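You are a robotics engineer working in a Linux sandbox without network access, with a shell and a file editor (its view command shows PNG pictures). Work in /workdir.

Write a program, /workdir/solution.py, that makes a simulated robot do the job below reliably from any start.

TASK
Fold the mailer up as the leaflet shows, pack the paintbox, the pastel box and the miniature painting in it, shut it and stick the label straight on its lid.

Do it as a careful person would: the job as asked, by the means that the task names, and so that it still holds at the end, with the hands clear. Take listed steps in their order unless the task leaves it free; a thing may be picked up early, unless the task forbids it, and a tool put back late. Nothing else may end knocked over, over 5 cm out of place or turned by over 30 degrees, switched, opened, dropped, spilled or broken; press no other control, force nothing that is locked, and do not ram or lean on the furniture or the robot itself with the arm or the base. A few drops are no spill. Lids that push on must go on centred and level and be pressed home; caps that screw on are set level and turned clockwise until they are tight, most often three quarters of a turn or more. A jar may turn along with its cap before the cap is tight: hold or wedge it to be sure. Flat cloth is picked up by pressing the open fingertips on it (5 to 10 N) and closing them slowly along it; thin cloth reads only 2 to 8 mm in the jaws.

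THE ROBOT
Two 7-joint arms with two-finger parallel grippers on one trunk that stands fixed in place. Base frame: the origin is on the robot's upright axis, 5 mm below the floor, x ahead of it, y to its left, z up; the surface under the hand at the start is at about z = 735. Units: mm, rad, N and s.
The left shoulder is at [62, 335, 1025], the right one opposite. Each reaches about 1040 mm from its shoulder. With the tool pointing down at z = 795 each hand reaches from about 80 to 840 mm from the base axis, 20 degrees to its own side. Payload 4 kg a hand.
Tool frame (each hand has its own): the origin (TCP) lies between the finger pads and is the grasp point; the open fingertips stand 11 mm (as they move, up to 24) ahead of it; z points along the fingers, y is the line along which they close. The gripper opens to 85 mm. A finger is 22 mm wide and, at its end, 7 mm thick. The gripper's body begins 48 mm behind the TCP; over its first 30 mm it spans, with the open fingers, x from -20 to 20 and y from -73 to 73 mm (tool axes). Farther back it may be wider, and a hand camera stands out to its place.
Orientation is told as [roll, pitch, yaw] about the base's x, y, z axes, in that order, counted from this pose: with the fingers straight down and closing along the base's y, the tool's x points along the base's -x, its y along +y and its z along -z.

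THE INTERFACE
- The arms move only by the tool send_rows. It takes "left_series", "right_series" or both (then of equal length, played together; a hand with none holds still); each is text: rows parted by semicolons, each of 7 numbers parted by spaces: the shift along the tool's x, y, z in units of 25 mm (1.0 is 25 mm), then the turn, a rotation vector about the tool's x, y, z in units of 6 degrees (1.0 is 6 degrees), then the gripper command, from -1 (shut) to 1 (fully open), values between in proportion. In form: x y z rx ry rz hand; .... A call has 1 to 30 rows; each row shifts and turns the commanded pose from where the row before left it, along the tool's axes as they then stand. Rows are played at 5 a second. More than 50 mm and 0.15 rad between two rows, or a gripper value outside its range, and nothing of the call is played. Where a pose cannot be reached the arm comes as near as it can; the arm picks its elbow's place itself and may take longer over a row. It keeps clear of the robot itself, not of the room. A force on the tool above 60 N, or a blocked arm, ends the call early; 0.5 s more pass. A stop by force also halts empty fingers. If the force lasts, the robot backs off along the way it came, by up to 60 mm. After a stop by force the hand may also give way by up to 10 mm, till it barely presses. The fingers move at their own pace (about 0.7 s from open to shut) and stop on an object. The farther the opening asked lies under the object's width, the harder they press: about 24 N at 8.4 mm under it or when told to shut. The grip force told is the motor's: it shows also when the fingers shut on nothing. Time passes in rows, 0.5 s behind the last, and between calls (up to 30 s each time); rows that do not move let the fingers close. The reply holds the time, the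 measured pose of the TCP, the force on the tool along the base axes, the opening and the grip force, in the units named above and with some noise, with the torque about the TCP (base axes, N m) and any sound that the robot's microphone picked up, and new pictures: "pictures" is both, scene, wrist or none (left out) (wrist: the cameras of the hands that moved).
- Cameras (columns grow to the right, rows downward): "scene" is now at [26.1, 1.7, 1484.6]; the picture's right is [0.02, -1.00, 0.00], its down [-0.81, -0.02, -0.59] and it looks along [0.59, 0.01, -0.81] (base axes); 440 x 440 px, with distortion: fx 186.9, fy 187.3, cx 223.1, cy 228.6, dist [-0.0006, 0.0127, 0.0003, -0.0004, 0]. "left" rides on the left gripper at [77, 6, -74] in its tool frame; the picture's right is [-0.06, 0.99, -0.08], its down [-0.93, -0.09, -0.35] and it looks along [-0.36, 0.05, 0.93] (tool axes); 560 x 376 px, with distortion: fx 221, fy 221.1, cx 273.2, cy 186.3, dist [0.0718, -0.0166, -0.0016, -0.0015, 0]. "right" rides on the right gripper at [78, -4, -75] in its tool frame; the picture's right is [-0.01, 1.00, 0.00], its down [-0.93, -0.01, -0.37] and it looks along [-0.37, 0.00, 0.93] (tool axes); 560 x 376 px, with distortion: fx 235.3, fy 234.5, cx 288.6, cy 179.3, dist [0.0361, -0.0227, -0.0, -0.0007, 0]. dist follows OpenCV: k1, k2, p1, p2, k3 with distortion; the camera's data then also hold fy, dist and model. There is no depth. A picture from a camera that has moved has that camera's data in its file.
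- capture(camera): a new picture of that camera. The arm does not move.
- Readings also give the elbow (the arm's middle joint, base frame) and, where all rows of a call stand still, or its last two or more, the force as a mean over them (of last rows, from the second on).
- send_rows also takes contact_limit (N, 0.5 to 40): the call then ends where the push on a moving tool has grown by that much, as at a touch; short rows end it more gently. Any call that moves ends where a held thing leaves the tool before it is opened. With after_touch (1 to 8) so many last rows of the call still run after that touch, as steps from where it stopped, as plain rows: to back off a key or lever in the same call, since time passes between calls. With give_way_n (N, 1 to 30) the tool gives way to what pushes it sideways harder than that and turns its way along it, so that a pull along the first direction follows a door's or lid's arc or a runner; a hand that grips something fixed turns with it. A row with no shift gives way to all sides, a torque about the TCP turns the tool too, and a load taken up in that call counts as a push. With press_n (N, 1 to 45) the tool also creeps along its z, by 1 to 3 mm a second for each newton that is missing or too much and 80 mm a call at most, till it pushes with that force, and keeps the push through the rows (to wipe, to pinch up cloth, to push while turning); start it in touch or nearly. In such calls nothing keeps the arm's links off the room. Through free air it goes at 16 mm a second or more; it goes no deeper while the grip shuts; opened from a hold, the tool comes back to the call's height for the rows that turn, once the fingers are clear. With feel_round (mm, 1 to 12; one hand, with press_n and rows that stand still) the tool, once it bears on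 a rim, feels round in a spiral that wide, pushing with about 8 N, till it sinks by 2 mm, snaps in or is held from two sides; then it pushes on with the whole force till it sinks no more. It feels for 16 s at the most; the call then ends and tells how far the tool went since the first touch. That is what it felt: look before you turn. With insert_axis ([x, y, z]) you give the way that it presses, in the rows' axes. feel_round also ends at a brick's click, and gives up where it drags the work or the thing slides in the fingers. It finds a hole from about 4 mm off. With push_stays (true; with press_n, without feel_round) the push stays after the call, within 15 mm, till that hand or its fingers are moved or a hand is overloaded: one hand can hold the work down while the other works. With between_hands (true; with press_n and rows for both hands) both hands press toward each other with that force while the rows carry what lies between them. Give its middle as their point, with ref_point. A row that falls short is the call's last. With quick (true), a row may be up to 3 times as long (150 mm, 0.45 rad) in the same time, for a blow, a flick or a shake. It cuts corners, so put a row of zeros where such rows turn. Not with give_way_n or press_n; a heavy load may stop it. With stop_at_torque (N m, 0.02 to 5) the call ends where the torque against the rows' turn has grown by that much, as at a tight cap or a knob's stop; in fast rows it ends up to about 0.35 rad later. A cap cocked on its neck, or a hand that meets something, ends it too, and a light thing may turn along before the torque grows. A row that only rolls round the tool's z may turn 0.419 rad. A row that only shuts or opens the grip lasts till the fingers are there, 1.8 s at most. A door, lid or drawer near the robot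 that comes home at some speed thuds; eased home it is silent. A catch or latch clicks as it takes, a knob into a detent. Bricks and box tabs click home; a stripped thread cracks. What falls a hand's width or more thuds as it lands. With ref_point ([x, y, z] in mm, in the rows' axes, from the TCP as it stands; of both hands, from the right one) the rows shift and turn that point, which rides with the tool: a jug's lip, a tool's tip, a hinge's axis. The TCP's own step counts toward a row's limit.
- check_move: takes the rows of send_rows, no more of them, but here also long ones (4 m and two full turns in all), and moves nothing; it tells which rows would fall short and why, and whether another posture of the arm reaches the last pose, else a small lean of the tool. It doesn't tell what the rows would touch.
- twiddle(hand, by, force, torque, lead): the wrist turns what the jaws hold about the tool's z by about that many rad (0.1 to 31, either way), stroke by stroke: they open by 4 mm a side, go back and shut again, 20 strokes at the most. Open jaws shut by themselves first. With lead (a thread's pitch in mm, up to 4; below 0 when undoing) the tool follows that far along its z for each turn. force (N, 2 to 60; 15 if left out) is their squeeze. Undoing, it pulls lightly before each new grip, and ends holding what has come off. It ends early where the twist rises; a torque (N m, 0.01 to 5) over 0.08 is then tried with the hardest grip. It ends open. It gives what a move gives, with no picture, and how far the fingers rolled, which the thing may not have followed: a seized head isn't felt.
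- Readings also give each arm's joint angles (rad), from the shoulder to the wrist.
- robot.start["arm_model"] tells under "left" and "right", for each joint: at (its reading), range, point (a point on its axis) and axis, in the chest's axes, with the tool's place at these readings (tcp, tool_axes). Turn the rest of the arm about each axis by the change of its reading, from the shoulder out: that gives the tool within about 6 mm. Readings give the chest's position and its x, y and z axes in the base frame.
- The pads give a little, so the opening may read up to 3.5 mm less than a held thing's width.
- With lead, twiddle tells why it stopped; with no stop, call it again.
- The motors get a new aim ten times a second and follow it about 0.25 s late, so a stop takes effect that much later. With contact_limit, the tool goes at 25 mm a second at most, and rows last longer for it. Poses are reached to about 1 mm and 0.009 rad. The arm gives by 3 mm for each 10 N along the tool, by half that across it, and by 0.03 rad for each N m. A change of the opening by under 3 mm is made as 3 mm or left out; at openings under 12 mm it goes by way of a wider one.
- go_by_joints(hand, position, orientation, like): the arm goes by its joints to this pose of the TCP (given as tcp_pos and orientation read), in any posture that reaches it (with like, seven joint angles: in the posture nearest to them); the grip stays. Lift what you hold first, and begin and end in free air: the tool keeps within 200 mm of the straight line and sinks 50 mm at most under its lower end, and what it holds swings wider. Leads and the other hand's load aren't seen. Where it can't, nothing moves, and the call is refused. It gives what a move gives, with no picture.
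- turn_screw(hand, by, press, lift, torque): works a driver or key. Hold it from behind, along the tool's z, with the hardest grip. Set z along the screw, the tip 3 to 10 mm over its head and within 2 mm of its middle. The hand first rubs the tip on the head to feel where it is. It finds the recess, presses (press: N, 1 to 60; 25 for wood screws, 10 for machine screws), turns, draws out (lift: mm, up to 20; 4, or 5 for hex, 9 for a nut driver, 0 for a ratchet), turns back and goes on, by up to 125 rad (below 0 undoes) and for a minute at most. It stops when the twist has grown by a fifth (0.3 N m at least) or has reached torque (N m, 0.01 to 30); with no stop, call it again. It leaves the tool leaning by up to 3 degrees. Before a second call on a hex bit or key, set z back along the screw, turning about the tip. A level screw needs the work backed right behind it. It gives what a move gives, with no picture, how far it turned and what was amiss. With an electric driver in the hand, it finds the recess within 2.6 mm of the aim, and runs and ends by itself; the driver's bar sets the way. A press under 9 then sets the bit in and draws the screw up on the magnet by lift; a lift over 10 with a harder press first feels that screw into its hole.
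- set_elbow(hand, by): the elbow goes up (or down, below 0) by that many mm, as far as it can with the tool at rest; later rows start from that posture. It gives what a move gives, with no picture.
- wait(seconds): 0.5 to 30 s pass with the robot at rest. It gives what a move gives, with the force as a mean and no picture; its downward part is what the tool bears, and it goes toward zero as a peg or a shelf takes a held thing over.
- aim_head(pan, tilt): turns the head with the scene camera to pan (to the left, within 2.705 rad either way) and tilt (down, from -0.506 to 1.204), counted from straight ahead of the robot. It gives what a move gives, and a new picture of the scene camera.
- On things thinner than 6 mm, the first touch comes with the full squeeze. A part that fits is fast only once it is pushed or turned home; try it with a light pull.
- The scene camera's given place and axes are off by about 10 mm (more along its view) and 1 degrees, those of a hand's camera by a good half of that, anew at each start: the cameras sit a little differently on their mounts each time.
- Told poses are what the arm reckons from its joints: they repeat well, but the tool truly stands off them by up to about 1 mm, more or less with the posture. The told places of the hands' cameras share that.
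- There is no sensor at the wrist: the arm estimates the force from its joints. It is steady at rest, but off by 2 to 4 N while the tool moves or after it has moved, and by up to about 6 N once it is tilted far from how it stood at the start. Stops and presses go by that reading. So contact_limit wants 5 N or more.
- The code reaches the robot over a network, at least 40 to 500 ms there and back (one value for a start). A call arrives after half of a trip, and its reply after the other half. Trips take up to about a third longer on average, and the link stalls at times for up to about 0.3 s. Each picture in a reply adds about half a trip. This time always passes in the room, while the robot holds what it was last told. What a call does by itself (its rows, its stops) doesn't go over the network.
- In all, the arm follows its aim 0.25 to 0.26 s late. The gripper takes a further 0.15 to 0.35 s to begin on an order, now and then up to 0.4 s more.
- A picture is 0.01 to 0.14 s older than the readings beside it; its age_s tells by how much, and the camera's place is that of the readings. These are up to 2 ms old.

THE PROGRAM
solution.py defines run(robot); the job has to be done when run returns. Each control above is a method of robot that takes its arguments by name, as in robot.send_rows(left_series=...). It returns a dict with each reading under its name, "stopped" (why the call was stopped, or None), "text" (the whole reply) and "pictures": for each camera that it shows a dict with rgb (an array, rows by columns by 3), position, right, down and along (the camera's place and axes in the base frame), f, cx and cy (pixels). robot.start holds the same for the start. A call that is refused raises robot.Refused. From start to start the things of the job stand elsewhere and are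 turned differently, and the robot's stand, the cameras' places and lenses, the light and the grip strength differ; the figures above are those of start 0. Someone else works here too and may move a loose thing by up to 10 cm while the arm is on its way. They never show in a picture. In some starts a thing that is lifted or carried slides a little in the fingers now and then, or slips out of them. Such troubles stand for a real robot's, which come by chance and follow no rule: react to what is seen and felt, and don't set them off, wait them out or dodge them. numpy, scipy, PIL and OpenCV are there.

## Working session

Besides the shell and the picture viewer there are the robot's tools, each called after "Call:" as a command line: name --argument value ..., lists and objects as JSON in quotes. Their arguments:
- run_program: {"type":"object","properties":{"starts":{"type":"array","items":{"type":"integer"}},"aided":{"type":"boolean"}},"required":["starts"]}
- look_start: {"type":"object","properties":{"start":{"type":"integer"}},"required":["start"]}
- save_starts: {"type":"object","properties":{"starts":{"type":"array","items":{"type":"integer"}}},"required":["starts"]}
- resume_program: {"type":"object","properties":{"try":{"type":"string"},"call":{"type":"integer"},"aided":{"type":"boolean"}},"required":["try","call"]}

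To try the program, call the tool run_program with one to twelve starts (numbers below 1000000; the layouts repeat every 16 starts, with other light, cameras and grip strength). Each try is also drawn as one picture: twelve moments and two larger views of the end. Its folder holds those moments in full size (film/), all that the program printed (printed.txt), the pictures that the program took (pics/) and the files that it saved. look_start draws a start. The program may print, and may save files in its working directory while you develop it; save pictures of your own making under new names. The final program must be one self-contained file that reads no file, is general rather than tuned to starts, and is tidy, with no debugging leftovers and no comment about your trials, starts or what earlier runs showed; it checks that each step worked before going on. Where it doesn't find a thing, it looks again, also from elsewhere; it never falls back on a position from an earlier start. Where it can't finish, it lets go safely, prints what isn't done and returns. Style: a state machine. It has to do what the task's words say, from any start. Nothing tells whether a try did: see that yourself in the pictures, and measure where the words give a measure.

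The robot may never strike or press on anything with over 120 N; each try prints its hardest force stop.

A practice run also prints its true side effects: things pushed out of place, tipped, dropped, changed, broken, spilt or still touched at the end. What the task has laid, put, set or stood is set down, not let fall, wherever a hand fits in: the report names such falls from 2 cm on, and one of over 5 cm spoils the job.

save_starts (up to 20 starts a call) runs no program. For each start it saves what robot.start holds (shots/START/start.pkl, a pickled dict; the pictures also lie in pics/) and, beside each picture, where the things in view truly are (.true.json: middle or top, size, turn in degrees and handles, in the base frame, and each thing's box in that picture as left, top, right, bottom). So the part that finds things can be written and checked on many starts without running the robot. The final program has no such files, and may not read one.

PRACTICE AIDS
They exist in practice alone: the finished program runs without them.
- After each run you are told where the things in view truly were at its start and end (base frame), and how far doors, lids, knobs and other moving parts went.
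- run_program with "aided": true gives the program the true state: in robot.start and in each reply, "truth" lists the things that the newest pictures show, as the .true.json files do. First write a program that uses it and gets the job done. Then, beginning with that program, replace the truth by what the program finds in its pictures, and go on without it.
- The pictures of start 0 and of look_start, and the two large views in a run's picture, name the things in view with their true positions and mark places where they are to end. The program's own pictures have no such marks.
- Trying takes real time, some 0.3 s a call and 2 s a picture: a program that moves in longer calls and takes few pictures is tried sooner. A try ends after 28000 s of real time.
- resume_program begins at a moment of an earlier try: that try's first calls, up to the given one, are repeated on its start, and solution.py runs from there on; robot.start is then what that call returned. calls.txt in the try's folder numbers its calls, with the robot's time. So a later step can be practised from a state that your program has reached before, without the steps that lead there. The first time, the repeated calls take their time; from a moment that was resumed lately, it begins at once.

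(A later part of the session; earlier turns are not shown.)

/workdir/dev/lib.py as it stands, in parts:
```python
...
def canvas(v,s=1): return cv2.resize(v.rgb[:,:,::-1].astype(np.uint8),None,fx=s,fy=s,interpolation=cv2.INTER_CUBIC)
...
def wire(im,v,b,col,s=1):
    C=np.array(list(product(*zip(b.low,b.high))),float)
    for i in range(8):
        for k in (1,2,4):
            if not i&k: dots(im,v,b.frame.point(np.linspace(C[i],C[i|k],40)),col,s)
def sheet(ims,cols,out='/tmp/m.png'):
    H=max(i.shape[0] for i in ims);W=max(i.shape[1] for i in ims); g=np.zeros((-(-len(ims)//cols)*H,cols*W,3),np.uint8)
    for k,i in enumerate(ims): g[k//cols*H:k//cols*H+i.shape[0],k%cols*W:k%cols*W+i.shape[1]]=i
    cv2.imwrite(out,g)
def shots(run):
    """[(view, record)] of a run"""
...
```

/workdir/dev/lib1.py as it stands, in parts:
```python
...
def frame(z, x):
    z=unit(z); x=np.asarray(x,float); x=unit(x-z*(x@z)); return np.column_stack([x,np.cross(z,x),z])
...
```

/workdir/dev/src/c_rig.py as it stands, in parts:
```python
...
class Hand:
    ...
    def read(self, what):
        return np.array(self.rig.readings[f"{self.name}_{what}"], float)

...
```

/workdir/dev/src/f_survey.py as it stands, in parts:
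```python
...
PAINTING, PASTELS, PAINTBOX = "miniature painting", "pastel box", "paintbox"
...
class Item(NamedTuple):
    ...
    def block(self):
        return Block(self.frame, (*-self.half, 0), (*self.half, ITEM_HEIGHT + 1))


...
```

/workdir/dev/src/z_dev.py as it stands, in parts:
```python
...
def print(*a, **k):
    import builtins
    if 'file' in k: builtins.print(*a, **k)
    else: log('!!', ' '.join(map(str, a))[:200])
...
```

```bash
cd /workdir; cat dev/src/g_moves.py dev/src/h_plan.py
```

```text
# ---------------------------------------------------------------- hand poses, in the mailer's frame

def ramp(value, *knots):
    """Interpolate between (value, result) knots."""
    return np.interp(value, *zip(*knots))


def sweep(pose_at, start, end, step=7):
    return [pose_at(angle) for angle in np.linspace(start, end, int(abs(end - start) / step) + 2)]


def inward_tool(side, lean, tilt=0):
    """Fingers that close along y, with the hand leaning out to a side and tilted to the front."""
    return turn(X, tilt) @ turn(Y, side * lean) @ tool_axes(-Z, -side * X)


def sideways_tool(side, lean, yaw=0):
    """Fingers that close along x, with the hand leaning out to a side and swung round to the front."""
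    return turn(Z, -side * yaw) @ turn(Y, side * lean) @ tool_axes(-Z, -Y)


def straddling_tool(side, lean, tilt):
    return turn(Y, side * lean) @ turn(X, tilt) @ tool_axes(-Z, -Y)


def finger_points(opening, fingers=(-1, 1)):
    """Points on the edges of the fingers, in tool axes from the middle of their tips."""
    return np.array([(x, finger * (opening / 2 + back * (6 if height < 5 else 13)), -height)
                     for x, finger, back, height in product((-11, 11), fingers, (0, 1), range(40))])


def behind(angles, name, point, R, opening=0, gap=0):
    """The pose with the fingertips behind a point of a panel, and the fingers against the panel's outer face."""
    frame, outline = folded(angles)[name], PANELS[name].outline
    points = vec(*point, 0) + finger_points(opening) @ R.T @ frame.R
    lead = points[(abs(points[:, :2]) < abs(outline).max(0)).all(1), 2].max()
    return tip_at(frame.point(vec(*point, -CARD / 2 - lead - gap)), R, opening)


def pin_pose(point, R):
    return tip_at((*point, 0), R, 0).resting(CARD)


def rocking_pin(side, rock):
    return pin_pose((side * 50, 49), turn(X, -rock) @ turn(Y, side * 30) @ tool_axes(-Z, Y))


def middle_pin(side):
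    return pin_pose((side * 0.5, -11), inward_tool(side, 30, 10))


def flap_pin(side):
    return pin_pose((side * 164, 0), turn(Y, side * 40) @ tool_axes(-Z, Y))


def base_pin(side):
    return pin_pose((side * 30, -10), sideways_tool(side, 30))


def dragging(point, partner, shoulder, spin):
    """In the base frame: a fingertip on the card, leaning away from its partner and so that the wrist is in easy reach."""
    apart, to_shoulder = unit(point - partner), (shoulder - point) * (1, 1, 0)
    lean = 0.1 * apart + ramp(length(to_shoulder), (300, -0.4), (560, 0), (800, 0.45)) * unit(to_shoulder)
    return tip_at(point, tool_axes(-Z - lean, turn(Z, spin) @ X), 0).resting(point[2] + CARD)


def flap_dragging(side):
    return pin_pose((side * 205, -10), inward_tool(side, 10))


class Walk(NamedTuple):
    """Works the fingertips under a flat edge: one pushes on it and rolls it up, then the other slips below."""
    hover: Pose
    on_card: Pose
    at_edge: Pose
    inward: np.ndarray
    path: list


def edge_walk(edge, inward, along, span, inset, opening=14, roll=30, yaw=14, push=3.5):
    """The walk at a point of an edge that is a span away from its crease; the card is felt for at an inset."""
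    upright, spread = tool_axes(-Z, inward), opening / 2 + 2.7
    first = vec(11, spread * np.sign(upright[:, 1] @ along), -2)
    second = first * (1, -1, 1) - Z * 2 * spread * sind(roll) / cosd(roll)

    def step(finger, yawed, rolled, pitched, height=0.8, depth=push):
        R = turn(np.cross(inward, Z), pitched) @ turn(np.cross(along, inward), yawed) @ turn(np.cross(along, Z), rolled) @ upright
        pose = tip_at(edge - (finger is second) * along * 2 * spread / cosd(roll), R, opening, finger)
        rise = height - pose.lowest
        return pose.moved(Z * rise + inward * (depth + max(rise - 2, 0) ** 2 / 2 / span))

    at_edge = step(first, yaw, -1, -2, 0, 0)
    path = [step(first, yaw, -1, -2, -0.2, depth) for depth in (-3, push)]
    path += [step(first, yaw, roll * share, 0) for share in (1 / 3, 2 / 3, 1)] + [step(first, 0, roll, 0)]
    path += [step(second, -yaw, rolled, pitched) for rolled, pitched in ((roll, 0), (roll / 2, 2), (0, 6))]
    path += [step(second, 0, 0, 18), step(second, 0, 0, 32), step(second, 0, 0, 45, depth=push + 2)]
    on_card = at_edge.moved(inward * inset + Z * CARD)
    return Walk(on_card.raised(50), on_card, at_edge, inward, path)


def front_walk(side):
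    return edge_walk(vec(side * 25, -127.1, 0), Y, side * X, 110, 30, opening=44, roll=16, yaw=9, push=4)


def tuck_walk(side):
    return edge_walk(vec(side * 82.4, 275, 0), -side * X, Y, 300, 20)


def flap_walk(side):
    return edge_walk(vec(side * 243, 8, 0), -side * X, Y, 145, 20)


def front_raising(angle):
    radius, up_the_finger = (69.6, 14) if angle <= 45 else (55.6, 0)
    point = folded({FRONT: angle})[FRONT].point(vec(0, -57.5 - radius, -CARD / 2))
    return tip_at(point, turn(X, 45) @ tool_axes(-Z, Y), 44, vec(11, 0, -up_the_finger))


def front_creasing(side, angle):
    radius = ramp(angle, (30, 66), (60, 58), (110, 52), (150, 62))
    return behind({FRONT: angle}, FRONT, (side * 26, -57.5 - radius), inward_tool(side, 0, ramp(angle, (30, 28), (90, 20), (150, 12))))


def back_tool(side, angle):
    lean = inward_tool(side, ramp(angle, (90, 45), (130, 25)))
    return turn(X, ramp(angle, (100, 0), (130, -10))) @ turn(Z, side * ramp(angle, (25, 0), (70, 12))) @ lean


def back_raising(side, angle):
    x = side * ramp(angle, (8, 80), (20, 74), (70, 66), (130, 55))
    return behind({BACK: angle}, TUCK, (x, 261.5), back_tool(side, angle), ramp(angle, (8, 14), (25, 0)))


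def back_creasing(side, angle):
    return behind({BACK: angle}, BACK, (0, 119.5), back_tool(side, angle))


def ear_folding(side, wall, wall_angle, angle, gap=0):
    if wall == BACK:
        lean, yaw = ramp(angle, (10, 45), (50, 52), (100, 50), (150, 40)), ramp(angle, (50, 0), (150, 36))
        R = turn(X, ramp(angle, (10, -22), (60, 0))) @ sideways_tool(side, lean, yaw)
    else:
        R = turn(X, ramp(angle, (10, 8), (60, 0))) @ sideways_tool(side, 45)
    point = side * ramp(angle, (30, 140), (80, 133), (110, 133), (150, 139)), 69.5 * PANELS[wall].outward[1]
    pose = behind({wall: wall_angle, (EAR, side, wall): angle}, (EAR, side, wall), point, R, gap=gap)
    return pose.raised(6.5 - pose.tip[2] - (finger_points(0) @ R[2]).min())


def overfolding(pose_at, start, end, step=7):
    """The way in behind a flap, and round with it."""
    return [pose_at(start, 18).backed(45), pose_at(start, 14), *sweep(pose_at, start, end, step)]


def wall_squaring(side, wall, angle, gap=0):
    if wall == BACK:
        return back_raising(side, angle).moved(0, gap, 0)
    return behind({FRONT: angle}, FRONT, (side * 75, -110), turn(X, 15) @ sideways_tool(side, 20), gap=gap)


def flap_raising(side, angle):
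    R = turn(Y, side * 45) @ tool_axes(-Z, turn(Z, side * ramp(angle, (45, 0), (85, 90))) @ (-side * X))
    point = side * ramp(angle, (8, 240), (25, 232), (60, 228), (90, 215)), ramp(angle, (20, 0), (80, -10))
    return behind({(OUTER, side): angle}, (INNER, side), point, R, ramp(angle, (8, 14), (25, 0)))


def flap_rolling(side, angle):
    """One finger backs the outer wall while the other rolls the inner wall over by an angle."""
    lean, share = min(45, 90 - angle / 2), min(angle / 140, 1)
    R = straddling_tool(side, lean, 26 * share)
    upper = -side * np.sign(R[0, 1])
    frame = folded({(OUTER, side): 90, (TOP, side): min(angle, 70), (INNER, side): max(angle - 70, 0)})[INNER, side]
    lead = (finger_points(0, [upper]) @ R.T @ frame.R)[:, 2].max()
    point = frame.point(vec(side * 211, 30 * share - 10, -CARD / 2 - lead))
    opening = max((100 - side * point[0]) / cosd(lean), ramp(angle, (0, 30), (60, 60)) * (angle < 90))
    return tip_at(point, R, opening, Y * upper * opening / 2)


def wall_straddling(side, y, height, opening, tilt=26):
    """A finger on each face of a side wall, the outer one touching."""
    return tip_at((side * (100 - opening / 2), y, height), straddling_tool(side, 0, tilt), opening)


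def deep_hold(side):
    """The fingers round a side wall, with the palm on its top."""
    return wall_straddling(side, 20, 14, 10)


def light_hold(side):
    """The fingers round the front end of a side wall, clear of the lid."""
    return wall_straddling(side, -22, 42, 10, 32)


def packing(side, is_long, height):
    """The way in under the lid for an item that is laid down at a height; a long one lies along the mailer."""
    R = turn(X, 5) @ tool_axes(-Z, side * X) if is_long else turn(X, 12) @ tool_axes(-Z, -Y)
    y = -9 if is_long else -2
    return [tip_at((0, y - ahead, z), R, 48).opened(0) for ahead, z in ((70, 136), (20, 91), (0, 76), (0, height + 6))]


def wing_folding(side, angles, angle, gap=0):
    R = turn(X, ramp(angle, (0, -5), (50, 0), (100, 15), (160, 25))) @ sideways_tool(side, ramp(angle, (40, 62), (160, 45)))
    point = side * ramp(angle, (20, 137), (70, 129), (120, 129), (160, 139)), 190
    return behind({**angles, (WING, side): angle}, (WING, side), point, R, gap=gap)


def tuck_gripping(side, angles, angle):
    grip = tip_at((side * 60, 281, 0), tool_axes(vec(-side * sind(75), -cosd(75), 0), Y), CARD)
    return folded({**angles, TUCK: angle})[TUCK].pose(grip).opened(0)


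def lid_clasping(side, angles, gap=0):
    """One finger behind the lid and the other on the tuck flap, which keeps the flap folded."""
    frames = folded(angles)
    R = inward_tool(side, 0, angles[LID] + ramp(angles[LID], (0, -20), (20, -35)))
    rear = np.sign(R[1, 1])
    on_flap, on_lid = frames[TUCK].point(vec(side * 40, 284, -CARD / 2)), frames[LID].point(vec(0, 239, -CARD / 2))
    opening = (on_lid - on_flap) @ frames[LID].R[:, 2] / (rear * R[:, 1] @ frames[LID].R[:, 2]) + gap
    return tip_at(on_flap, R, opening, -Y * rear * opening / 2)


def lid_pushing(side, angles, tilt, opening):
    """The rear finger on the lid and the other ahead of the box."""
    R = inward_tool(side, 0, tilt)
    return tip_at(folded(angles)[LID].point(vec(side * 40, 194, -CARD / 2)), R, opening, Y * np.sign(R[1, 1]) * opening / 2)


def label_pinching(side, skew):
    """In the label's frame: a level grip on its front corner on a side, skewed out from the front."""
    along = vec(-side * sind(skew), cosd(skew), 0)
    return tip_at((side * 29, -38, 0), tool_axes(along, np.cross(side * Z, along)), 0)


# ---------------------------------------------------------------- where on the table to work

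def locked(side):
    return {(OUTER, side): 90, (TOP, side): 90, (INNER, side): 90, (EAR, side, FRONT): 90, (EAR, side, BACK): 90}


UPRIGHT = {FRONT: 89, BACK: 89}
TRAY = {**UPRIGHT, **locked(RIGHT), **locked(LEFT)}
TURNING_POINT = vec(0, 44, 0)
DRAGGING_SPOTS = np.array([(205, 0, 0), (118, 190, 0), (0, 265, 0), (-118, 190, 0), (-205, 0, 0), (-122, -90, 0), (0, -95, 0),
                           (122, -90, 0)])
LABEL_PLACE = vec(22, 2, 72)


def label_laying(side, skew):
    pinch = label_pinching(side, skew)
    return pinch.swung(pinch.tip, turn(X, -15)).moved(LABEL_PLACE).moved(0, 4, 36)


def label_dabbing(side, x, y):
    return tip_at(LABEL_PLACE + (x, y, 0), inward_tool(side, 15), 0).resting(LABEL_PLACE[2])


def wall_work(side):
    """The hands and paths by which the hand on a side creases the front and back walls."""
    back = tuck_walk(side).path[::3] + sweep(partial(back_raising, side), 10, 130, 30) + [back_creasing(side, 149)]
    front = [front_walk(side).hover] + front_walk(side).path[::3] + [front_raising(28), front_raising(66)]
    pins = [rocking_pin(-side, 6), rocking_pin(-side, -9)], [middle_pin(-side)], [flap_pin(-side)]
    return [(side, back), (side, front), (side, sweep(partial(front_creasing, side), 30, 149, 60))] + [(-side, pin) for pin in pins]


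def side_work(side):
    rolling = flap_walk(side).path[2::3] + sweep(partial(flap_raising, side), 8, 90, 20)
    rolling += sweep(partial(flap_rolling, side), 0, 166, 45) + [deep_hold(side), deep_hold(side).raised(-30)]
    ears = [(side, overfolding(partial(ear_folding, side, wall, 85), -10, 156, 40)) for wall in (BACK, FRONT)]
    walls = [(side, overfolding(partial(wall_squaring, side, wall), 75, 95, 40)) for wall in (BACK, FRONT) if side == RIGHT]
    steadying = base_pin(LEFT) if side == RIGHT else deep_hold(RIGHT)
    return [(side, rolling), *ears, *walls, (-side, [steadying, steadying.raised(-20)])]


def lid_work(side):
    shutting = [lid_clasping(side, {**TRAY, LID: lid, TUCK: tuck}) for lid, tuck in ((0, 52), (0, 110), (20, 110), (63, 110))]
    shutting = [shutting[0].moved(side * 30, 0, 60), *shutting, *(lid_pushing(side, {**TRAY, LID: lid}, 5, 80) for lid in (65, 89))]
    work = [(side, shutting), (side, sweep(partial(tuck_gripping, side, TRAY), 0, 90, 45)), (RIGHT, [label_laying(RIGHT, 60)])]
    for hand in SIDES:
        holding = light_hold(hand)
        work += [(hand, [holding.backed(70), holding]), (hand, overfolding(partial(wing_folding, hand, TRAY), 0, 162, 55))]
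    return work


class Stage(NamedTuple):
    """A part of the folding that is done at one place: its work, the sides that may lead it, the folds made before it,
    and the points that need the table under them."""
    work: Callable
    sides: tuple
    folds: dict
    supported: list


WALLS, RIGHT_SIDE, LEFT_SIDE, CLOSING = range(4)
STAGES = [Stage(wall_work, SIDES, {}, list(product((-80, 80), (-100, 280), [0])) + [(-170, 0, 0), (170, 0, 0)]),
          Stage(side_work, (RIGHT,), UPRIGHT, list(product((-100, 230), (-60, 60), [0]))),
          Stage(side_work, (LEFT,), {**UPRIGHT, **locked(RIGHT)}, list(product((-230, 100), (-60, 60), [0]))),
          Stage(lid_work, SIDES, TRAY, list(product((-100, 100), (-80, 80), [0])))]


class Place(NamedTuple):
    """How well a place suits a stage, the mailer's frame there, and the side whose hand leads."""
    merit: float
    frame: Frame
    side: int


def low_balls(work, height):
    """The parts of the hands that pass below a height during some work."""
    centres, radii = swept_balls([pose for _, path in work for pose in path])
    is_low = centres[..., 2] - radii < height
    return centres[is_low], np.broadcast_to(radii, is_low.shape)[is_low]


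def choose_place(stage, near, hands, table, obstacles):
    """The place at which both arms can best do a stage, with a liking for one near a point."""
    candidates, card = [], card_points(stage.folds)
    for side in stage.sides:
        work = stage.work(side)
        centres, radii = low_balls(work, 320)
        for x, y, yaw in product(range(430, 611, 20), range(-360, 361, 30), range(-130, -49, 8)):
            frame = level_frame(x, y, table.frame.o[2], yaw)
            gaps = [table.inside(frame.point(stage.supported)), clearance(frame.point(card), 0, obstacles),
                    clearance(frame.point(centres), radii, obstacles)]
            cost = length(frame.o - near) / 2000 + abs(x - 510) / 1500 + abs(y) / 3000 + abs(yaw + 90) / 300
            candidates.append((min(1, np.concatenate(gaps).min() / 35), cost, frame, side, work))
    best = Place(-0.3, None, 0)
    for room, cost, frame, side, work in sorted(candidates, key=lambda entry: entry[1] - entry[0])[:700]:
        for _ in work:
            if room - cost > best.merit:
                room = min(room, hands[work[0][0]].best_ease(frame.path(work[0][1]), obstacles))
            if room - cost > best.merit:
                work.append(work.pop(0))
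        if room - cost > best.merit:
            best = Place(room - cost, frame, side)
    if best.frame is None:
        raise Trouble("the table has no room to fold the mailer within reach")
    return best


def sliding_way(start, goal, stage, table, obstacles):
    """Close-set frames on which the mailer slides to where it has room to turn, turns, and slides on to a goal."""
    ends, swing = [frame.point(TURNING_POINT) for frame in (start, goal)], wrapped(goal.yaw - start.yaw)
    card = card_points(stage.folds) + Z * 20

    def way_through(via, stride):
        stops = [np.append(point, start.yaw + angle) for point, angle in ((ends[0], 0), (via, 0), (via, swing), (ends[1], swing))]
        states = [state for a, b in pairwise(stops) for state in np.linspace(a, b, int(length((b - a) * (1, 1, 0, 4)) / stride) + 2)]
        return [level_frame(*state[:3] - turn(Z, state[3]) @ TURNING_POINT, state[3]) for state in states]

    def cost(via):
        gaps = clearance(np.array([frame.point(card) for frame in way_through(via, 40)]), 0, obstacles).min(1)
        lack = max(0, min(30, gaps[0], gaps[-1]) - gaps.min()) + max(0, 160 - table.inside(via))
        return length(via - ends).sum() + 20 * lack + 2 * np.maximum(0, 30 - gaps).sum()

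    return way_through(min((ends[0] + (x, y, 0) for x, y in product(range(-150, 151, 25), repeat=2)), key=cost), 14)


def needed_floor(start, places, table, obstacles):
    """Points on the table over which the mailer will slide or the hands will pass low."""
    points = []
    for stage, place in zip(STAGES, places):
        card = card_points(stage.folds) * (1, 1, 0)
        points += [frame.point(card) for frame in sliding_way(start, place.frame, stage, table, obstacles)]
        points.append(place.frame.point(low_balls(stage.work(place.side), ITEM_HEIGHT + 25)[0] * (1, 1, 0)))
        start = place.frame
    return np.vstack(points)


def free_spot(item, floor, table, obstacles, shoulder):
    """The nearest place for an item that is off the needed floor, clear of other things and within easy reach."""
    spots = item.frame.o + np.array(list(product(range(-400, 401, 20), range(-500, 501, 20), [0])))
    size = length(item.half)
    lack = np.maximum.reduce([size + 45 - KDTree(floor).query(spots)[0], size + 15 - table.inside(spots),
                              55 - clearance(spots, size, obstacles), abs(length((spots - shoulder)[:, :2]) - 470) - 180])
    return item.moved(spots[(length(spots - item.frame.o) + 20 * np.maximum(lack, 0)).argmin()] - item.frame.o)
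```

```bash
cd /workdir; cat dev/lib.py dev/src/z_dev.py dev/mk.sh dev/l.sh dev/s.sh dev/g.sh dev/ed.py; cat /tmp/ins.py; ls runs | tail -20
```

```text
# dev helper: loads the modules into one namespace
import glob,json,pickle,sys,time,numpy as np,cv2
for _f in sorted(glob.glob('/workdir/dev/src/[a-y]_*.py')): exec(compile(open(_f).read(),_f,'exec'))
np.set_printoptions(precision=1,suppress=True,linewidth=200,legacy="1.25")
class _S:
    class Refused(Exception): pass
    def __init__(s,n): s.start=pickle.load(open(f'/workdir/shots/{n}/start.pkl','rb'))
def shot(n):
    rig=Rig(_S(n)); c,r=(np.concatenate(p) for p in zip(*(h.balls() for h in rig.hands.values())))
    T={t['name']:t for k in ('left','right','scene') for t in json.load(open(f'/workdir/shots/{n}/pics/000_{k}.true.json'))['things']}
    return rig,{k:View(p,np.zeros(7),c,r) for k,p in rig.robot.start['pictures'].items()},T
def canvas(v,s=1): return cv2.resize(v.rgb[:,:,::-1].astype(np.uint8),None,fx=s,fy=s,interpolation=cv2.INTER_CUBIC)
def dots(im,v,P,col,s=1,r=0):
    for u in (v.project(P)+.5)*s-.5:
        if u[0]>=0: cv2.circle(im,(int(round(u[0])),int(round(u[1]))),r,col,-1)
def wire(im,v,b,col,s=1):
    C=np.array(list(product(*zip(b.low,b.high))),float)
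    for i in range(8):
        for k in (1,2,4):
            if not i&k: dots(im,v,b.frame.point(np.linspace(C[i],C[i|k],40)),col,s)
def sheet(ims,cols,out='/tmp/m.png'):
    H=max(i.shape[0] for i in ims);W=max(i.shape[1] for i in ims); g=np.zeros((-(-len(ims)//cols)*H,cols*W,3),np.uint8)
    for k,i in enumerate(ims): g[k//cols*H:k//cols*H+i.shape[0],k%cols*W:k%cols*W+i.shape[1]]=i
    cv2.imwrite(out,g)
def shots(run):
    """[(view, record)] of a run"""
    d=glob.glob(f'/workdir/runs/{run}*')[0]; recs=[eval(l,{**globals(),'array':np.array,'inf':np.inf}) for l in open(d+'/shots.txt')]
    files=sorted(glob.glob(d+'/pics/*.png'),key=lambda f:int(f.split('/')[-1].split('_')[0])); files=[f for f in files if '/000_' not in f]; out=[]
    for r in recs[::-1]:
        while r['camera'] not in files[-1].split('/')[-1]: files.pop()
        f=files.pop(); p=json.load(open(f[:-4]+'.json')); p['rgb']=cv2.imread(f)[:,:,::-1]
        class R: start=r['readings']
        rig=Rig(R); r['file']=f; r['rig']=rig
        out.append((View(p,np.r_[r["job"]["mounts"][r["camera"]],0][:7],*(np.concatenate(q) for q in zip(*(h.balls() for h in rig.hands.values())))),r))
    return out[::-1]
def _short(n): return ''.join(w[0] for w in n.split()[1:]).upper()
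def mine(k):
    if isinstance(k, str): return _short('m ' + k)
    return NAMES[k[1]][0].upper() + (k[2][0].upper() + 'E' if k[0] == EAR else 'LW' if k[0] == WING else _short('m ' + k[0]))
def inspections(run):
    """[(n, views, guess job, true mailer)]; angles not in view are taken from the nearest earlier/later record"""
    S=shots(run); ns={int(l.split('#')[1].split()[0]) for l in open(glob.glob(f'/workdir/runs/{run}*')[0]+'/log.txt') if l.startswith('   I a')}; out=[]
    for i,(v,r) in enumerate(S):
        if r['n'] in ns:
            k=i
            while S[k-1][1]['n'] not in ns and S[k-1][1]['camera']==r['camera'] and i-k<NV-1: k-=1
            g=r['job']['mailer']; T={}
            for _,q in S[k:i+1]: T.update(q['truth'])
            A={_short(n):t['now'] for n,t in T.items() if 'now' in t}
            out.append((r['n'],[a for a,_ in S[k:i+1]],r['job'],Mailer(level_frame(*T['mailer']['centre'][:2],g.frame.o[2],T['mailer']['yaw']),{c:A[mine(c)] for c in PANELS if mine(c) in A})))
    return out
NV=2
def overlay(v,m,s=2,pad=25):
    im=canvas(v,s); e=Edges(v,m,2.5); P=m.marks(v.eye)[0]; dots(im,v,P[e.sought],(0,0,255),s,1); dots(im,v,P[e.found[abs(e.misses(m))<1.3]],(0,200,0),s,1)
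    U=v.project(P); a=np.maximum(U.min(0)-pad,0).astype(int)*s; b=(U.max(0)+pad).astype(int)*s
    return im[a[1]:b[1],a[0]:b[0]]


# DEV
import sys as _sys, time as _time, traceback as _tb
array = np.array
_LOG = open('log.txt', 'w'); _DATA = open('data.txt', 'w'); _SHOTS = open('shots.txt', 'w')
np.set_printoptions(precision=1, suppress=True, linewidth=250); inf = np.inf
def _repr(x):
    with np.printoptions(precision=12, threshold=10**6, linewidth=10**6): return ' '.join(repr(x).split())
def log(*a): print(*a, file=_LOG, flush=True)
def _short(n): return ''.join(w[0] for w in n.split()[1:]).upper()
def _mine(k):
    if isinstance(k, str): return _short('m ' + k)
    return NAMES[k[1]][0].upper() + (k[2][0].upper() + 'E' if k[0] == EAR else 'LW' if k[0] == WING else _short('m ' + k[0]))
class _Spy:
    def __init__(s, robot):
        s.robot, s.Refused, s.start, s.n, s.job, s.t0, s.truth, s.t = robot, robot.Refused, dict(robot.start), 0, None, _time.time(), {}, 0
    def __getattr__(s, name):
        def call(**k):
            try: r = getattr(s.robot, name)(**k)
            except s.Refused as e: log('   refused', name, e); raise
            s.n += 1; s.t = r.get('t', s.t)
            extra = [l for l in r['text'].split('\n') if not l.startswith(('t:', 'left_', 'right_', 'chest', 'head', 'taken', 'stops so')) and 'joints allow' not in l]
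            if extra: log('   #', s.n, extra)
            if name == 'capture':
                s.truth = {t['name']: t for t in r.get('truth', [])}
                print(_repr(dict(n=s.n, camera=k['camera'], truth=s.truth, **s.snapshot())), file=_SHOTS, flush=True)
            elif _VERBOSE and s.job and getattr(s.job, 'mailer', None):
                j = s.job; j.rig.readings.update(r); f = j.mailer.frame; fr = _sys._getframe(); who = []
                while fr:
                    if isinstance(fr.f_locals.get('self'), Job): who.append('%s:%d' % (fr.f_code.co_name, fr.f_lineno))
                    fr = fr.f_back
                log('    .%d t%.0f %s %s' % (s.n, s.t, name[0], who[0]), *['%s%s F%s g%.1f s%.2f' % (h.name[0], f.local(h.pose.tip), (h.read('force') @ f.R).round().astype(int), h.pose.g, h.arm.slack(h.joints)) for h in j.hands.values() if h.name + '_series' in k or k.get('hand') == h.name])
            return r
        return call
    def snapshot(s):
        j = s.job
        return dict(job={k: v for k, v in j.__dict__.items() if k not in ('rig', 'hands')}, aims={k: (h.aim, h.load.tolist()) for k, h in j.hands.items()},
                    readings={k: v for k, v in j.rig.readings.items() if k.startswith(('left_', 'right_', 'chest', 'arm_model'))})
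    def compare(s, tag=''):
        m = s.job.mailer; T = s.truth; true = {_short(n): v['now'] for n, v in T.items() if 'now' in v}; mine = {_mine(k): v for k, v in m.angles.items()}
        t = ' '.join('%s=%.0f%s' % (k, mine.get(k, 0), '(%.0f)' % true[k] if k in true else '') for k in sorted({*true, *mine}) if (abs(mine.get(k, 0)) > 1.5 or abs(true.get(k, 0)) > 1.5) and k not in map(_mine, s.job.locked_creases))
        e = 'err%s %.1f tilt%d' % (m.frame.local(vec(*T['mailer']['centre'])) - Z * 1.5, wrapped(T['mailer']['yaw'] - m.frame.yaw), T['mailer']['tilt']) if 'mailer' in T else ''
        t += ''.join(' %s%s y%.0f t%d' % (k[:3], m.frame.local(vec(*T[k]['centre'])).round().astype(int), wrapped(T[k]['yaw'] - m.frame.yaw), T[k]['tilt']) for k in (*USUAL_HALF, 'label') if k in T and length(m.frame.local(vec(*T[k]['centre']))) < 130)
        log('  ', tag, '#%d' % s.n, m.frame.o[:2].round(), '%.1f' % m.frame.yaw, e, t)
def print(*a, **k):
    import builtins
    if 'file' in k: builtins.print(*a, **k)
    else: log('!!', ' '.join(map(str, a))[:200])
class _Stop(Exception): pass
_UNTIL = None; _TRUE = False; _FROM = None
def _main(job, saved):
    step, inspect = job.step, job.inspect; skip = [_FROM or saved and saved['state']]
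    def step2(state):
        if skip[0] and state.name != skip[0]: return
        skip[0] = None
        print(_repr(dict(n=spy.n, state=state.name, **spy.snapshot())), file=_DATA, flush=True)
        log('==', state.name, '#%d t%.0f cpu%.0f' % (spy.n, spy.t, _time.process_time()))
        if state.name == _UNTIL: raise _Stop
        step(state)
        if state.name == 'PLAN': log('  ', *['%.2f %s %.0f s%d' % (p.merit, p.frame.o, p.frame.yaw, p.side) for p in job.places])
    def inspect2(*a, **k):
        inspect(*a, **k); spy.compare('I a%.2f' % agreement(spy.views, job.mailer)); T = spy.truth
        if _TRUE and 'mailer' in T:
            true = {_short(n): v['now'] for n, v in T.items() if 'now' in v}
            job.mailer = Mailer(level_frame(*T['mailer']['centre'][:2], job.mailer.frame.o[2], T['mailer']['yaw']), {**job.mailer.angles, **{k: true[_mine(k)] for k in PANELS if _mine(k) in true}})
    mv = job.mailer_views
    def mv2(*a, **k): spy.views = mv(*a, **k); return spy.views
    Job.step, Job.inspect, Job.mailer_views = staticmethod(step2), staticmethod(inspect2), staticmethod(mv2)
    try: job.run()
    except _Stop: pass
def run(robot):
    global spy
    spy = _Spy(robot); saved = eval(_SAVED)
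    if saved: spy.start = {**saved['readings'], **{k: v for k, v in spy.start.items() if k != 'arm_model'}}; spy.n = saved['n']
    job = spy.job = Job(spy)
    if saved:
        job.__dict__.update(saved['job'])
        for k, (aim, load) in saved['aims'].items(): job.hands[k].aim, job.hands[k].load = aim, np.array(load).reshape(-1, 4)
    try: _main(job, saved)
    except Exception: log(_tb.format_exc())
    log('end #%d t%.0f real %.0f..%.0f cpu %.0f' % (spy.n, spy.t, spy.t0 % 1e5, _time.time() % 1e5, _time.process_time()))
#!/bin/bash
# mk.sh [try call] < extra code;  V=1 for a log of every call
cd /workdir
if [ -n "$1" ]; then echo "_SAVED=r'''$(grep -h "^{'n': $2," runs/$1*/data.txt runs/$1*/shots.txt | head -1)'''" > /tmp/st.py; else echo "_SAVED='None'" > /tmp/st.py; fi
echo "_VERBOSE=${V:-1}" >> /tmp/st.py
cat dev/src/[a-z]_*.py /tmp/st.py - > solution.py; python3 -c "import ast;ast.parse(open('solution.py').read())"
#!/bin/bash
# l.sh RUN FROMSTATE TOSTATE : state log
grep -v '^    \.' /workdir/runs/$1/log.txt | awk -v a="== $2" -v b="== $3" 'index($0,a)==1{p=1} index($0,b)==1{exit} p' | sed 's/  */ /g;s/\[ /[/g;s/ tilt0//;s/ cpu.*//;s/\.\]/]/;s/\. / /;s/!! Trouble while[^:]*:/!!/' | ( [ -z "$E" ] && sed 's/err\[[^]]*\] [-0-9.]*//' || cat ) | cut -c1-${W:-200}
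#!/bin/bash
# s.sh NNN : troubles and ends of all starts of a run
for d in /workdir/runs/$1_*; do echo "## ${d##*/}"; grep -v '^    \.' $d/log.txt | awk '/^==/{s=$2" "$3} /^!!|refused|Error/{print s": "$0} /^end/{print s" | "$0}' | sed 's/!! Trouble while[^:]*://' | cut -c1-${W:-150} | uniq; done
#!/bin/bash
# g.sh RUN FROM TO : verbose log lines
awk -v a=$2 -v b=$3 '/^    \./{n=substr($1,2)+0} n>=a&&n<=b' /workdir/runs/$1/log.txt | sed 's/  */ /g;s/\[ /[/g;s/\. \]/]/g;s/\. / /g' | cut -c1-${W:-170}
import glob
def sub(p,*pairs):
    p=glob.glob('/workdir/dev/src/'+p+'*')[0]; s=open(p).read()
    for a,b in zip(pairs[::2],pairs[1::2]):
        assert s.count(a)==1,(p,a,s.count(a)); s=s.replace(a,b)
    open(p,'w').write(s)
def redef(p,name,new):
    """replace the def/class called name (any indent) by new text"""
    import ast
    p=glob.glob('/workdir/dev/src/'+p+'*')[0]; s=open(p).read(); L=s.split('\n')
    n=[x for x in ast.walk(ast.parse(s)) if isinstance(x,(ast.FunctionDef,ast.ClassDef)) and x.name==name]; assert len(n)==1,(name,len(n)); n=n[0]
    a=min([n.lineno]+[d.lineno for d in n.decorator_list])-1; b=n.end_lineno
    if not new:
        while b<len(L) and not L[b]: b+=1
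    L[a:b]=new.strip('\n').split('\n') if new else []; open(p,'w').write('\n'.join(L))
import os; os.environ['OMP_NUM_THREADS']=os.environ['OPENBLAS_NUM_THREADS']='1'
exec(open('/workdir/dev/lib.py').read())
def cases(run):
    I=inspections(run); out=[]
    for i,(n,v,j,t) in enumerate(I):
        g=j['mailer']; A={}
        for c in g.angles:
            if c in t.angles: A[c]=t.angles[c]; continue
            b=[x[3].angles[c] for x in I[:i] if c in x[3].angles][-1:]; a=[x[3].angles[c] for x in I[i:] if c in x[3].angles][:1]
            A[c]=90 if c in j['locked_creases'] else min(a+b or [g.angles[c]],key=lambda x:abs(x-g.angles[c]))
            if c[0]==WING and abs(A[c])<5: A[c]=93
        out.append((n,v,j,t._replace(angles=A)))
    return out
057_start42
057_start45
057_start47
057_start49
058_start41
059_start41
060_start56
060_start59
060_start60
060_start62
060_start64
060_start65
060_start66
060_start67
060_start68
060_start69
060_start70
060_start71
061_start62
062_start62
```

```bash
cd /workdir; cat dev/src/a_geometry.py | sed -n 1,190p; dev/l.sh 060_start69 ALIGN_TRAY FINISH | head -30
```

```text
"""Fold a mailer from its flat blank, pack three things in it, shut it and label it.

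Lengths are in mm, forces in N, joint angles in rad and all other angles in degrees.
The mailer's frame lies on the table under the middle of its base, with y toward the lid.
A side is +1 (right) or -1 (left), for the hands and for the mailer alike.
"""
from enum import Enum
from functools import partial
from itertools import pairwise, product, takewhile
from typing import Callable, NamedTuple

import cv2
import numpy as np
from scipy import ndimage
from scipy.optimize import least_squares
from scipy.spatial import KDTree
from scipy.spatial.transform import Rotation

RIGHT, LEFT = 1, -1
SIDES = (RIGHT, LEFT)


class Trouble(Exception):
    """A step did not work out."""


class Missing(Trouble):
    """A thing is not to be found."""


# ---------------------------------------------------------------- geometry

X, Y, Z = np.eye(3)


def vec(*values):
    return np.array(values, float)


def sind(angle):
    return np.sin(np.radians(angle))


def cosd(angle):
    return np.cos(np.radians(angle))


def wrapped(angle, period=360):
    return (angle + period / 2) % period - period / 2


def length(v):
    return np.linalg.norm(v, axis=-1)


def unit(v):
    return v / np.linalg.norm(v, axis=-1, keepdims=True)


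def turn(axis, angle):
    x, y, z = unit(axis)
    cross = np.array([[0, -z, y], [z, 0, -x], [-y, x, 0]])
    return np.eye(3) + sind(angle) * cross + (1 - cosd(angle)) * cross @ cross


def rotation_vector(R):
    axis = np.stack([R[..., 2, 1] - R[..., 1, 2], R[..., 0, 2] - R[..., 2, 0], R[..., 1, 0] - R[..., 0, 1]], -1) / 2
    sine = length(axis) + 1e-12
    return axis * (np.arctan2(sine, (np.trace(R, axis1=-2, axis2=-1) - 1) / 2) / sine)[..., None]


def tool_axes(along, across):
    """Axes of a tool whose fingers point along one direction, with its camera toward the other."""
    z = unit(along)
    x = unit(across - z * (across @ z))
    return np.column_stack([x, np.cross(z, x), z])


def tip_lead(opening):
    """How far the fingertips stand ahead of the TCP."""
    return np.sqrt(57.5 ** 2 - (opening / 2 - 5.7) ** 2) - 33.2


class Pose(NamedTuple):
    """A hand's TCP, tool axes and opening."""
    p: np.ndarray
    R: np.ndarray
    g: float

    @property
    def tip(self):
        return self.p + self.R[:, 2] * tip_lead(self.g)

    @property
    def lowest(self):
        return self.tip[2] - 11 * abs(self.R[2, 0]) - (self.g / 2 + 5.5) * abs(self.R[2, 1])

    def moved(self, *shift):
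        return self._replace(p=self.p + np.ravel(shift))

    def raised(self, height):
        return self.moved(0, 0, height)

    def resting(self, height):
        return self.raised(height - self.lowest)

    def backed(self, distance):
        return self.moved(-distance * self.R[:, 2])

    def opened(self, opening):
        return self._replace(g=opening)

    def swung(self, centre, R):
        return Pose(centre + R @ (self.p - centre), R @ self.R, self.g)


def tip_at(point, R, opening, offset=(0, 0, 0)):
    """The pose that has the middle of its fingertips, plus an offset in tool axes, at a point."""
    return Pose(vec(*point) - R @ (Z * tip_lead(opening) + offset), R, opening)


def steps_between(a, b, stride, swing):
    angle = Rotation.from_matrix(a.R.T @ b.R).magnitude()
    return int(max(1, np.ceil(length(b.p - a.p) / stride), np.ceil(angle / swing)))


def between(a, b, steps):
    shares = np.arange(1, steps + 1) / steps
    turns = Rotation.from_rotvec(np.outer(shares, Rotation.from_matrix(a.R.T @ b.R).as_rotvec())).as_matrix()
    return [Pose(a.p + (b.p - a.p) * u, a.R @ S, a.g + (b.g - a.g) * u) for u, S in zip(shares, turns)]


def filled_in(path, stride=45, swing=0.14):
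    return path[:1] + [pose for a, b in pairwise(path) for pose in between(a, b, steps_between(a, b, stride, swing))]


class Frame(NamedTuple):
    o: np.ndarray
    R: np.ndarray

    @property
    def yaw(self):
        return np.degrees(np.arctan2(self.R[1, 0], self.R[0, 0]))

    def point(self, local):
        return self.o + np.asarray(local) @ self.R.T

    def local(self, point):
        return (point - self.o) @ self.R

    def times(self, inner):
        return Frame(self.point(inner.o), self.R @ inner.R)

    def inverse(self):
        return Frame(-self.o @ self.R, self.R.T)

    def pose(self, local):
        return Pose(self.point(local.p), self.R @ local.R, local.g)

    def path(self, poses):
        return [self.pose(pose) for pose in poses]


def level_frame(x, y, z, yaw):
    return Frame(vec(x, y, z), turn(Z, yaw))


class Block(NamedTuple):
    """A box-shaped obstacle, by two opposite corners in a frame."""
    frame: Frame
    low: tuple
    high: tuple

    def corners(self):
        return self.frame.point(list(product(*zip(self.low, self.high))))


def clearance(centres, radii, blocks):
    """The gap from each ball to the nearest block."""
    gaps = np.full(centres.shape[:-1], np.inf)
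    for frame, low, high in blocks:
        local = frame.local(centres)
        beyond = np.maximum(local - high, low - local)
        gaps = np.minimum(gaps, length(np.maximum(beyond, 0)) + np.minimum(beyond.max(-1), 0))
    return gaps - radii


== ALIGN_TRAY #612 t1154
 I a0.72 #621 [541 -239] -65.2  BW=88(89) FW=90(90) L=2(0)
 I a0.69 #635 [530 149] -73.8  tilt1 BW=89(89) FW=90(90)
== PACK_PAINTING #635 t1199
 I a0.77 #646 [531 151] -73.6  BW=89 FW=90(90)
!! the miniature painting could not be made out
 I a0.77 #672 [530 150] -73.8  BW=89(89) FW=90(90)
== PACK_PAINTING #672 t1265
!! the miniature painting could not be made out
 I a0.77 #697 [530 150] -73.8  BW=89(89) FW=90(90)
== PACK_PAINTING #697 t1311
!! the miniature painting could not be made out
 I a0.77 #721 [530 150] -73.8  BW=89(89) FW=90(90)
== PACK_PAINTING #721 t1357
!! the miniature painting could not be made out
 I a0.76 #746 [531 150] -73.8  BW=89(89) FW=90(90)
== PACK_PAINTING #746 t1402
!! the miniature painting could not be made out
 I a0.74 #770 [530 150] -73.8  BW=89(89) FW=90(90)
== PACK_PAINTING #770 t1448
!! the miniature painting could not be made out
!! Not done: packing the miniature painting; packing the pastel box; packing the paintbox; creasing the lid's first wing; creasing the lid's second wing; creasing the tuck flap; shutting the lid; peel
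end #786 t1476 real 31756..34024
```

```bash
cd /workdir; cat > /tmp/a.py <<'E'
exec(open('/workdir/dev/lib.py').read())
S=shots('060_start69')
ims=[]
for v,r in S:
    if 630<r['n']<680:
        it=r['job']['items'].get(PAINTING)
        print(r['n'],r['camera'],it and (it.frame.o,it.frame.yaw,it.half), r['truth'].get(PAINTING,{}).get('centre'), r['truth'].get(PAINTING,{}).get('yaw'))
        if len(ims)<6 and r['n']>634:
            im=canvas(v); 
            if it: wire(im,v,it.block(),(0,0,255))
            ims.append(im)
sheet(ims,3)
E
python3 /tmp/a.py
```

```text
635 left (array([444.7, 505. , 736.3]), 47.99999999997885, array([38. , 25.5])) [442.0, 503.0, 745.0] 52.0
643 right (array([444.7, 505. , 736.3]), 47.99999999997885, array([38. , 25.5])) [442.0, 503.0, 745.0] 52.0
646 right (array([444.7, 505. , 736.3]), 47.99999999997885, array([38. , 25.5])) [442.0, 503.0, 745.0] 52.0
651 left (array([444.7, 505. , 736.3]), 47.99999999997885, array([38. , 25.5])) [442.0, 503.0, 745.0] 52.0
654 scene (array([444.7, 505. , 736.3]), 47.99999999997885, array([38. , 25.5])) [442.0, 503.0, 745.0] 52.0
657 left (array([444.7, 505. , 736.3]), 47.99999999997885, array([38. , 25.5])) [442.0, 503.0, 745.0] 52.0
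659 scene (array([444.7, 505. , 736.3]), 47.99999999997885, array([38. , 25.5])) [442.0, 503.0, 745.0] 52.0
662 left (array([444.7, 505. , 736.3]), 47.99999999997885, array([38. , 25.5])) [442.0, 503.0, 745.0] 52.0
664 scene (array([444.7, 505. , 736.3]), 47.99999999997885, array([38. , 25.5])) [442.0, 503.0, 745.0] 52.0
667 left (array([444.7, 505. , 736.3]), 47.99999999997885, array([38. , 25.5])) [442.0, 503.0, 745.0] 52.0
672 left (array([444.7, 505. , 736.3]), 47.99999999997885, array([38. , 25.5])) [442.0, 503.0, 745.0] 52.0
675 left (array([444.7, 505. , 736.3]), 47.99999999997885, array([38. , 25.5])) [442.0, 503.0, 745.0] 52.0
678 scene (array([444.7, 505. , 736.3]), 47.99999999997885, array([38. , 25.5])) [442.0, 503.0, 745.0] 52.0
```

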